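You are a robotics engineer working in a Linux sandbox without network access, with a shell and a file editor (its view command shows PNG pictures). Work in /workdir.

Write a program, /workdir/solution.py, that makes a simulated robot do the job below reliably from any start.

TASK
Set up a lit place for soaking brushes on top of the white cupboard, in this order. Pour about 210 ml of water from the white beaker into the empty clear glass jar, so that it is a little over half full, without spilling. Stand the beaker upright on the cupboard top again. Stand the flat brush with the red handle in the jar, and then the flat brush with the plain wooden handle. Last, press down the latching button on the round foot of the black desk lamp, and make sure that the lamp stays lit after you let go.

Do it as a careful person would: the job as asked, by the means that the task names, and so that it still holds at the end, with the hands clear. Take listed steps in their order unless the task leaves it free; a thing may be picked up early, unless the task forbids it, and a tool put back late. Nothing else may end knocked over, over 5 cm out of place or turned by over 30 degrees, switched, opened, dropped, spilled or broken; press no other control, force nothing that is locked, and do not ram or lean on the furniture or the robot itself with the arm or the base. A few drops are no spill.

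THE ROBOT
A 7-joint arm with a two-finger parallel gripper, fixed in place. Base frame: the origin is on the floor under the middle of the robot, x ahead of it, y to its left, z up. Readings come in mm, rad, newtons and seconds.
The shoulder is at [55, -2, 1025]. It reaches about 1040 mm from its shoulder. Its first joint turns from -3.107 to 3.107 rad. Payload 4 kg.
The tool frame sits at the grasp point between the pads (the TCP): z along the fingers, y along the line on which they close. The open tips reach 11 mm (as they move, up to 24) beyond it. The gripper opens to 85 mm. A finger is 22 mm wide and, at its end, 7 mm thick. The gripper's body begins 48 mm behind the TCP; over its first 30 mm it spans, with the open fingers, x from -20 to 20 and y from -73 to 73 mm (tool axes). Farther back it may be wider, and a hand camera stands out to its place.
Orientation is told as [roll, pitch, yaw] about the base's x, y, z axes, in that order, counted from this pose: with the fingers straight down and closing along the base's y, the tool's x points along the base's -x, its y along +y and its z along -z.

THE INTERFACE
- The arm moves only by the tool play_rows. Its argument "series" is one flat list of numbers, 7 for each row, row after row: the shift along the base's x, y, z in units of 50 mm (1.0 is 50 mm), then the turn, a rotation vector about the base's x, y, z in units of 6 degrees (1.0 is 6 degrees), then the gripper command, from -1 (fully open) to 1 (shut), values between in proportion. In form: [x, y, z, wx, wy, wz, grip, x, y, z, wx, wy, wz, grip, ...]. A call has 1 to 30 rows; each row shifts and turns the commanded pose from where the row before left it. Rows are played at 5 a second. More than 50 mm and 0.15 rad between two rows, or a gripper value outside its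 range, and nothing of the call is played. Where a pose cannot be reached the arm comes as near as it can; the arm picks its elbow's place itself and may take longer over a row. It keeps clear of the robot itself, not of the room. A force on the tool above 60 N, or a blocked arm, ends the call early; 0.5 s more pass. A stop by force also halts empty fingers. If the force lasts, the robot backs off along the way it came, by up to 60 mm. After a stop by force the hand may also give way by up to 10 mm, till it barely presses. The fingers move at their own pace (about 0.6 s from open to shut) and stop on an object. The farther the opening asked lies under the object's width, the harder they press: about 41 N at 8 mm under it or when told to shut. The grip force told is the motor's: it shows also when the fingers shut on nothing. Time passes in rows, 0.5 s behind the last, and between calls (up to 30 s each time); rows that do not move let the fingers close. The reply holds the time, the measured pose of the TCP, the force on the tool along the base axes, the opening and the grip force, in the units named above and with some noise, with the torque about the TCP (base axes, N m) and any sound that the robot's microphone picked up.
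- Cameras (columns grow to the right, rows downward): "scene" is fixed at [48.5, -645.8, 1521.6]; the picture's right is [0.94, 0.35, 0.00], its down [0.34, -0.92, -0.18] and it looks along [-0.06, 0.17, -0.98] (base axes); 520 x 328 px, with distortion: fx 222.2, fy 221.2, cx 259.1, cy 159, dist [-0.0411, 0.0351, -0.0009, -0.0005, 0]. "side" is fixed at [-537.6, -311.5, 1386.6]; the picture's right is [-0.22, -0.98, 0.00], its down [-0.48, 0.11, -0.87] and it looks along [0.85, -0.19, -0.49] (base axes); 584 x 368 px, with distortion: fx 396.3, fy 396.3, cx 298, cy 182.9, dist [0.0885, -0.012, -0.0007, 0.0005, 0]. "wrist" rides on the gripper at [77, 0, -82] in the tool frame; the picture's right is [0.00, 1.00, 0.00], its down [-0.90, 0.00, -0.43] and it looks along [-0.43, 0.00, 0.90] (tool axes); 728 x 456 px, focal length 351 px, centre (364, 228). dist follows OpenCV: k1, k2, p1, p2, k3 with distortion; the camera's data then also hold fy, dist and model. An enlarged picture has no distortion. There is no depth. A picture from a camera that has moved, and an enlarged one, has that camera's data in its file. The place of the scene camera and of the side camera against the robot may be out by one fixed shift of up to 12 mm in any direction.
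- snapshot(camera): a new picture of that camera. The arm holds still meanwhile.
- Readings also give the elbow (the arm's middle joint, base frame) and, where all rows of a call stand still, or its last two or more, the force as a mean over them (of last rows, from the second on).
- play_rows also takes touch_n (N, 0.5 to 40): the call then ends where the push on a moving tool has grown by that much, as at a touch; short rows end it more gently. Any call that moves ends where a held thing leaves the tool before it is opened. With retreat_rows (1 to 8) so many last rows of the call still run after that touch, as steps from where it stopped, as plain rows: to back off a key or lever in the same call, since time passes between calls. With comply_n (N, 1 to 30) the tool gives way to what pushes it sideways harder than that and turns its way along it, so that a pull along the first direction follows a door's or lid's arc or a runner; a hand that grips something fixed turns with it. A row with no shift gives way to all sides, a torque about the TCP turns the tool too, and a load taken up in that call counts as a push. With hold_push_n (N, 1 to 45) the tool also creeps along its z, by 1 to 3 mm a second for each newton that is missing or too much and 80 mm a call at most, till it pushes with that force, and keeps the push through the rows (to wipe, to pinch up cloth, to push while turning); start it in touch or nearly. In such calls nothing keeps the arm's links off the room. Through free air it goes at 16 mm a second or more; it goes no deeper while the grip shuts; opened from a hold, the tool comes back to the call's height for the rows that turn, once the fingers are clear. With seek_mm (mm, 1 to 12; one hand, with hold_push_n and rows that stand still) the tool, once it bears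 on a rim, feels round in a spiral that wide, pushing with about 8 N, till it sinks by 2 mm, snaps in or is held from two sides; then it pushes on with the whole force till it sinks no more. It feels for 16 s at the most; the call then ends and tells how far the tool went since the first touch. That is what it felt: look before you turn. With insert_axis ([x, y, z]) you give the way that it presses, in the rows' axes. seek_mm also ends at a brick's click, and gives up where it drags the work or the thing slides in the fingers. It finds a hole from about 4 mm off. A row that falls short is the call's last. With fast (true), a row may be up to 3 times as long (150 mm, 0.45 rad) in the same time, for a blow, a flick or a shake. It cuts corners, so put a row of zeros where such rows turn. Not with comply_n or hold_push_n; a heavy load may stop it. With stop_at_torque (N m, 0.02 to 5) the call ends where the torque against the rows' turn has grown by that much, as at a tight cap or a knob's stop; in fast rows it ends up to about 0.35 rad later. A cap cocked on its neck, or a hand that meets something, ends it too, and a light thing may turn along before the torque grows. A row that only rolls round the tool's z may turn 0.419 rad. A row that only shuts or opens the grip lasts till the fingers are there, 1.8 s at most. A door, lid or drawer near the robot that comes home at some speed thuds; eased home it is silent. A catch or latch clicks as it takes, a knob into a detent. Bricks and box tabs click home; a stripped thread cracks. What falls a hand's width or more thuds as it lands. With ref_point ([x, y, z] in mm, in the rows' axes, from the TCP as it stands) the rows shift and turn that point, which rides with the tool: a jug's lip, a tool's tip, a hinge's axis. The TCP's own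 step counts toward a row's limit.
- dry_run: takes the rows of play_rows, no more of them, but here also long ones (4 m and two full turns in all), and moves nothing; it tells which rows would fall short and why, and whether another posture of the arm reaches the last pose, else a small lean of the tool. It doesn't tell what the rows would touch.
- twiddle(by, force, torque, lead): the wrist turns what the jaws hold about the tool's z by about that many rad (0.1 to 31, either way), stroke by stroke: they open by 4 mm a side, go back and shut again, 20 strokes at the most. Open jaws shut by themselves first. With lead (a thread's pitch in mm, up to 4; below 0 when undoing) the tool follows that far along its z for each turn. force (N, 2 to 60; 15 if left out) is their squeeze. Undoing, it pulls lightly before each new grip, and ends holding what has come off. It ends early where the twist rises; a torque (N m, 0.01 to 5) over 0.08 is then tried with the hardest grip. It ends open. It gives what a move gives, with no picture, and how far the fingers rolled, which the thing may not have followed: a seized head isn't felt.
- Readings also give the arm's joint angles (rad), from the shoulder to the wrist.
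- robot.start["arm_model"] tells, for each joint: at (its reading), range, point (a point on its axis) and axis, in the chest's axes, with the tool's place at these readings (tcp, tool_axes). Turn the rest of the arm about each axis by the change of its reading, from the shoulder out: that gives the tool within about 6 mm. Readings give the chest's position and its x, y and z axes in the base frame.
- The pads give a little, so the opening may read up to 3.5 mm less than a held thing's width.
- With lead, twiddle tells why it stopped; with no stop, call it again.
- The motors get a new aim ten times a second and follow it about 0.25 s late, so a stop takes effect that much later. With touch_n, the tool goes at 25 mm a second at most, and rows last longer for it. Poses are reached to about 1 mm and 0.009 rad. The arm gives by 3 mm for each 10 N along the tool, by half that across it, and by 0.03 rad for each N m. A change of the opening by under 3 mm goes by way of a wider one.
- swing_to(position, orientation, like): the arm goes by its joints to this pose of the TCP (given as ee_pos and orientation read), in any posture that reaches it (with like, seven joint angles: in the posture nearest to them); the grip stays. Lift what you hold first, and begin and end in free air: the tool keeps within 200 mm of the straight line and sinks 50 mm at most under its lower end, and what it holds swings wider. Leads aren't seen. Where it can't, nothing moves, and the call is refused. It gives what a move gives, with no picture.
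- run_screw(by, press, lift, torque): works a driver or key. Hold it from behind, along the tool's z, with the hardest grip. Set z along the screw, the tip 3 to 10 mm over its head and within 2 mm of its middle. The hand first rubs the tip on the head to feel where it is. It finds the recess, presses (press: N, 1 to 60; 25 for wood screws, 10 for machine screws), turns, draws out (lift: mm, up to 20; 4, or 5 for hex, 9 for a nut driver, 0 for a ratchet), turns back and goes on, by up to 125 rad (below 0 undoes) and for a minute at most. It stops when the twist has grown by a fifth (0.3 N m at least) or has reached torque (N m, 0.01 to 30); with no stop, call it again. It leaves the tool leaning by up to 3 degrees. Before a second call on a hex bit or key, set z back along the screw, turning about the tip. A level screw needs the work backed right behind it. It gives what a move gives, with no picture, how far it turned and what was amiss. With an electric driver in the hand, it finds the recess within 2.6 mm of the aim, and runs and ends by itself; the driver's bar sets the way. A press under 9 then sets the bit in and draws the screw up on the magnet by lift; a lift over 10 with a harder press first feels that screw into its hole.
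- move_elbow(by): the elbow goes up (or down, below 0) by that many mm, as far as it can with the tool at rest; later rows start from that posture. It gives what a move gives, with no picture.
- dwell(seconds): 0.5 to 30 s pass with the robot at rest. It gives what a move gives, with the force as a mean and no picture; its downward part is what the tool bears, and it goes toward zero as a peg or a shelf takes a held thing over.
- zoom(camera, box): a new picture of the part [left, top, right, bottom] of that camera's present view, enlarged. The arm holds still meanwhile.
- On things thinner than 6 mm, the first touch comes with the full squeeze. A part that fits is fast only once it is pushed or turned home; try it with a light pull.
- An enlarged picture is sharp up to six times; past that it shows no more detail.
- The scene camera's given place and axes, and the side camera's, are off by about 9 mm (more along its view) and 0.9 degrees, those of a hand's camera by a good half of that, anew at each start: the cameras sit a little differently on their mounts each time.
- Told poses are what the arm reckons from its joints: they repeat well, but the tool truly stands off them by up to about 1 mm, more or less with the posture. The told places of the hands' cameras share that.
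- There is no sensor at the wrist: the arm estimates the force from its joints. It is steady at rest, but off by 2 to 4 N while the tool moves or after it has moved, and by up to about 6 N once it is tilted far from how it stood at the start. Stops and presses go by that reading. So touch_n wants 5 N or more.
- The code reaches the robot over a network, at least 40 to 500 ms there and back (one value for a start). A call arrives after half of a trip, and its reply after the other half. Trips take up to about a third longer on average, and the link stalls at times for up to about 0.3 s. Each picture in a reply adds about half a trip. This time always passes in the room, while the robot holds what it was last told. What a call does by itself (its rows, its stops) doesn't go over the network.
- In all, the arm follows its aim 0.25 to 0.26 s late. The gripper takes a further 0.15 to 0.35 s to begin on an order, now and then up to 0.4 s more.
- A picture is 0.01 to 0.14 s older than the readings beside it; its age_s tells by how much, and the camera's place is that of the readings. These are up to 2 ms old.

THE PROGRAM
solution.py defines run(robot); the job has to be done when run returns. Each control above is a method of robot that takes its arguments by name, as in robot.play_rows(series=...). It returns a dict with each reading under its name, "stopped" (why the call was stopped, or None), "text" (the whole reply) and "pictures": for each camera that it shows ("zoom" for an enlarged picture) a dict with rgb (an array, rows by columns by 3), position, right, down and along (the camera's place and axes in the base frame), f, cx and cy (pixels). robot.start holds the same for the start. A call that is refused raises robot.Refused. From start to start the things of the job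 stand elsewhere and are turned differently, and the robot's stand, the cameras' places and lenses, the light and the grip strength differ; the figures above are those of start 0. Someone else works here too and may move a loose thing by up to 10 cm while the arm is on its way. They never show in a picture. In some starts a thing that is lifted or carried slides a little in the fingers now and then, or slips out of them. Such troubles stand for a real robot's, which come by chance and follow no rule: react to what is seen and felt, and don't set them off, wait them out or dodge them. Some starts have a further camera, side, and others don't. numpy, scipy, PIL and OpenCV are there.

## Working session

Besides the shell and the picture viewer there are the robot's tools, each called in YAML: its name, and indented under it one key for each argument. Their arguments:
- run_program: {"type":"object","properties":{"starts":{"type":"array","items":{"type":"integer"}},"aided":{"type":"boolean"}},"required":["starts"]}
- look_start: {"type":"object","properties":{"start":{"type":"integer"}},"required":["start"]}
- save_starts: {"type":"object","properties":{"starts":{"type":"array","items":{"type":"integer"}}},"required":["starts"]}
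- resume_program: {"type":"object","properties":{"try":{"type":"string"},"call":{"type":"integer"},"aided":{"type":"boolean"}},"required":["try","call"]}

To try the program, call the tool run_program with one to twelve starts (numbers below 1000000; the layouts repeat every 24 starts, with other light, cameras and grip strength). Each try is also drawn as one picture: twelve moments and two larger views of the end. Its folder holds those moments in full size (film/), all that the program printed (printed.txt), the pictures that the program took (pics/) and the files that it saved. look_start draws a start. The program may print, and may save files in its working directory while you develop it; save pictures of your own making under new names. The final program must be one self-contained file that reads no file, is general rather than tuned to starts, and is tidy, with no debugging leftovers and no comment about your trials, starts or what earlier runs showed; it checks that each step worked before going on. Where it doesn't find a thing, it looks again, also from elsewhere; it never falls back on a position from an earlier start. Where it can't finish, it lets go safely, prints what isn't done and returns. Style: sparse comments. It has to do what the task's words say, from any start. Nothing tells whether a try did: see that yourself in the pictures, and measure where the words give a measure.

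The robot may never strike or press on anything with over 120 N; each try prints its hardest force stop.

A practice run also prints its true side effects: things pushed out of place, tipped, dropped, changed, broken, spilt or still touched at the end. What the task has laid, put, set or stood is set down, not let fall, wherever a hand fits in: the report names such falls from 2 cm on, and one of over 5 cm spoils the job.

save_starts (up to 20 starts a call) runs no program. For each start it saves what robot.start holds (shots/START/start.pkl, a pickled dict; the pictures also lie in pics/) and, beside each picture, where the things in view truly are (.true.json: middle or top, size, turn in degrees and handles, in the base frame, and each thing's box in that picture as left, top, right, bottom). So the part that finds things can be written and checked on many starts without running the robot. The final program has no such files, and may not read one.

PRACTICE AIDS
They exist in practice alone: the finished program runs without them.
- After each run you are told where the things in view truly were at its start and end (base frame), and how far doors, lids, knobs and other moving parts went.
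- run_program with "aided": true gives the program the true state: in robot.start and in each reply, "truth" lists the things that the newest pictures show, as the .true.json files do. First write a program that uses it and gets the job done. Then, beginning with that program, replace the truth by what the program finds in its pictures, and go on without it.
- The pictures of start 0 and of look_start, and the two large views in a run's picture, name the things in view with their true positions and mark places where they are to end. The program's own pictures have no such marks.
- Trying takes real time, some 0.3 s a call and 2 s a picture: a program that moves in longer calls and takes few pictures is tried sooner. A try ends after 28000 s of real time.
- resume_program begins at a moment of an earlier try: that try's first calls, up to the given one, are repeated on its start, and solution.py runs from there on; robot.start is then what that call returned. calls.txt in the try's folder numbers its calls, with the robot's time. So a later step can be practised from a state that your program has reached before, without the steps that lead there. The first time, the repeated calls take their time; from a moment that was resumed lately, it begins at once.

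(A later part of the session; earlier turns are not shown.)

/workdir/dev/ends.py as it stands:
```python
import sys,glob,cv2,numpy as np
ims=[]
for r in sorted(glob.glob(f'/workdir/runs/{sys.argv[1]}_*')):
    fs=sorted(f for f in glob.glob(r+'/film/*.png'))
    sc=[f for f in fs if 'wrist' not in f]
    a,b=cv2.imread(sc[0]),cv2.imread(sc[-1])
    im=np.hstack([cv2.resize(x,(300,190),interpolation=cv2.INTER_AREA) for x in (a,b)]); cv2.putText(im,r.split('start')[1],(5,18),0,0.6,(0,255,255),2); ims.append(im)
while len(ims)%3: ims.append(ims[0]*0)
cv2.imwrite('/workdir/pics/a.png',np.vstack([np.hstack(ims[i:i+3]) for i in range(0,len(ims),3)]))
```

```bash
cd /workdir; python3 dev/ends.py 060; cmp solution.py runs/060_start289/solution.py && cmp solution.py runs/059_start280/solution.py && echo same; grep -n -E "open\(|pickle|truth|import " solution.py; grep -n "#" solution.py | cut -c1-140; python3 -m pyflakes solution.py 2>&1 | head
```

```text
same
1:from contextlib import suppress
2:from itertools import product
3:from typing import NamedTuple
5:import cv2
6:import numpy as np
7:from scipy import ndimage
8:from scipy.optimize import least_squares
9:from scipy.signal import fftconvolve
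10:from scipy.spatial import cKDTree
11:from scipy.spatial.transform import Rotation
19:# Sizes of the things, in mm.
36:# ---------------------------------------------------------------- geometry
197:# ---------------------------------------------------------------- the room and the arm
453:# ---------------------------------------------------------------- seeing
841:        # The shade between the pads would pass for the handle's neck.
903:# ---------------------------------------------------------------- motions
904:# A thing has a pose like the tool's. The beaker: middle of the rim, z up its axis, x to the pouring lip.
905:# A brush: end of the bristles, z along the handle, x out of the flat side that lay uppermost.
1292:# ---------------------------------------------------------------- the job
1554:    # ---- pouring
1693:    # ---- the brushes
1843:    # ---- the lamp
python3.13: No module named pyflakes
```

View /workdir/pics/a.png

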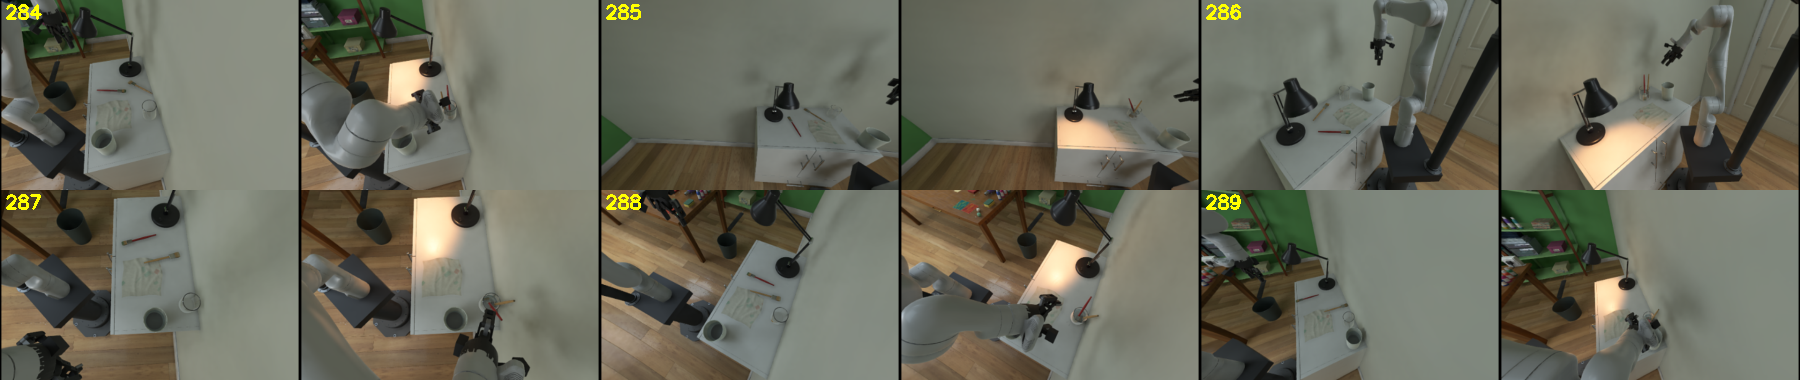

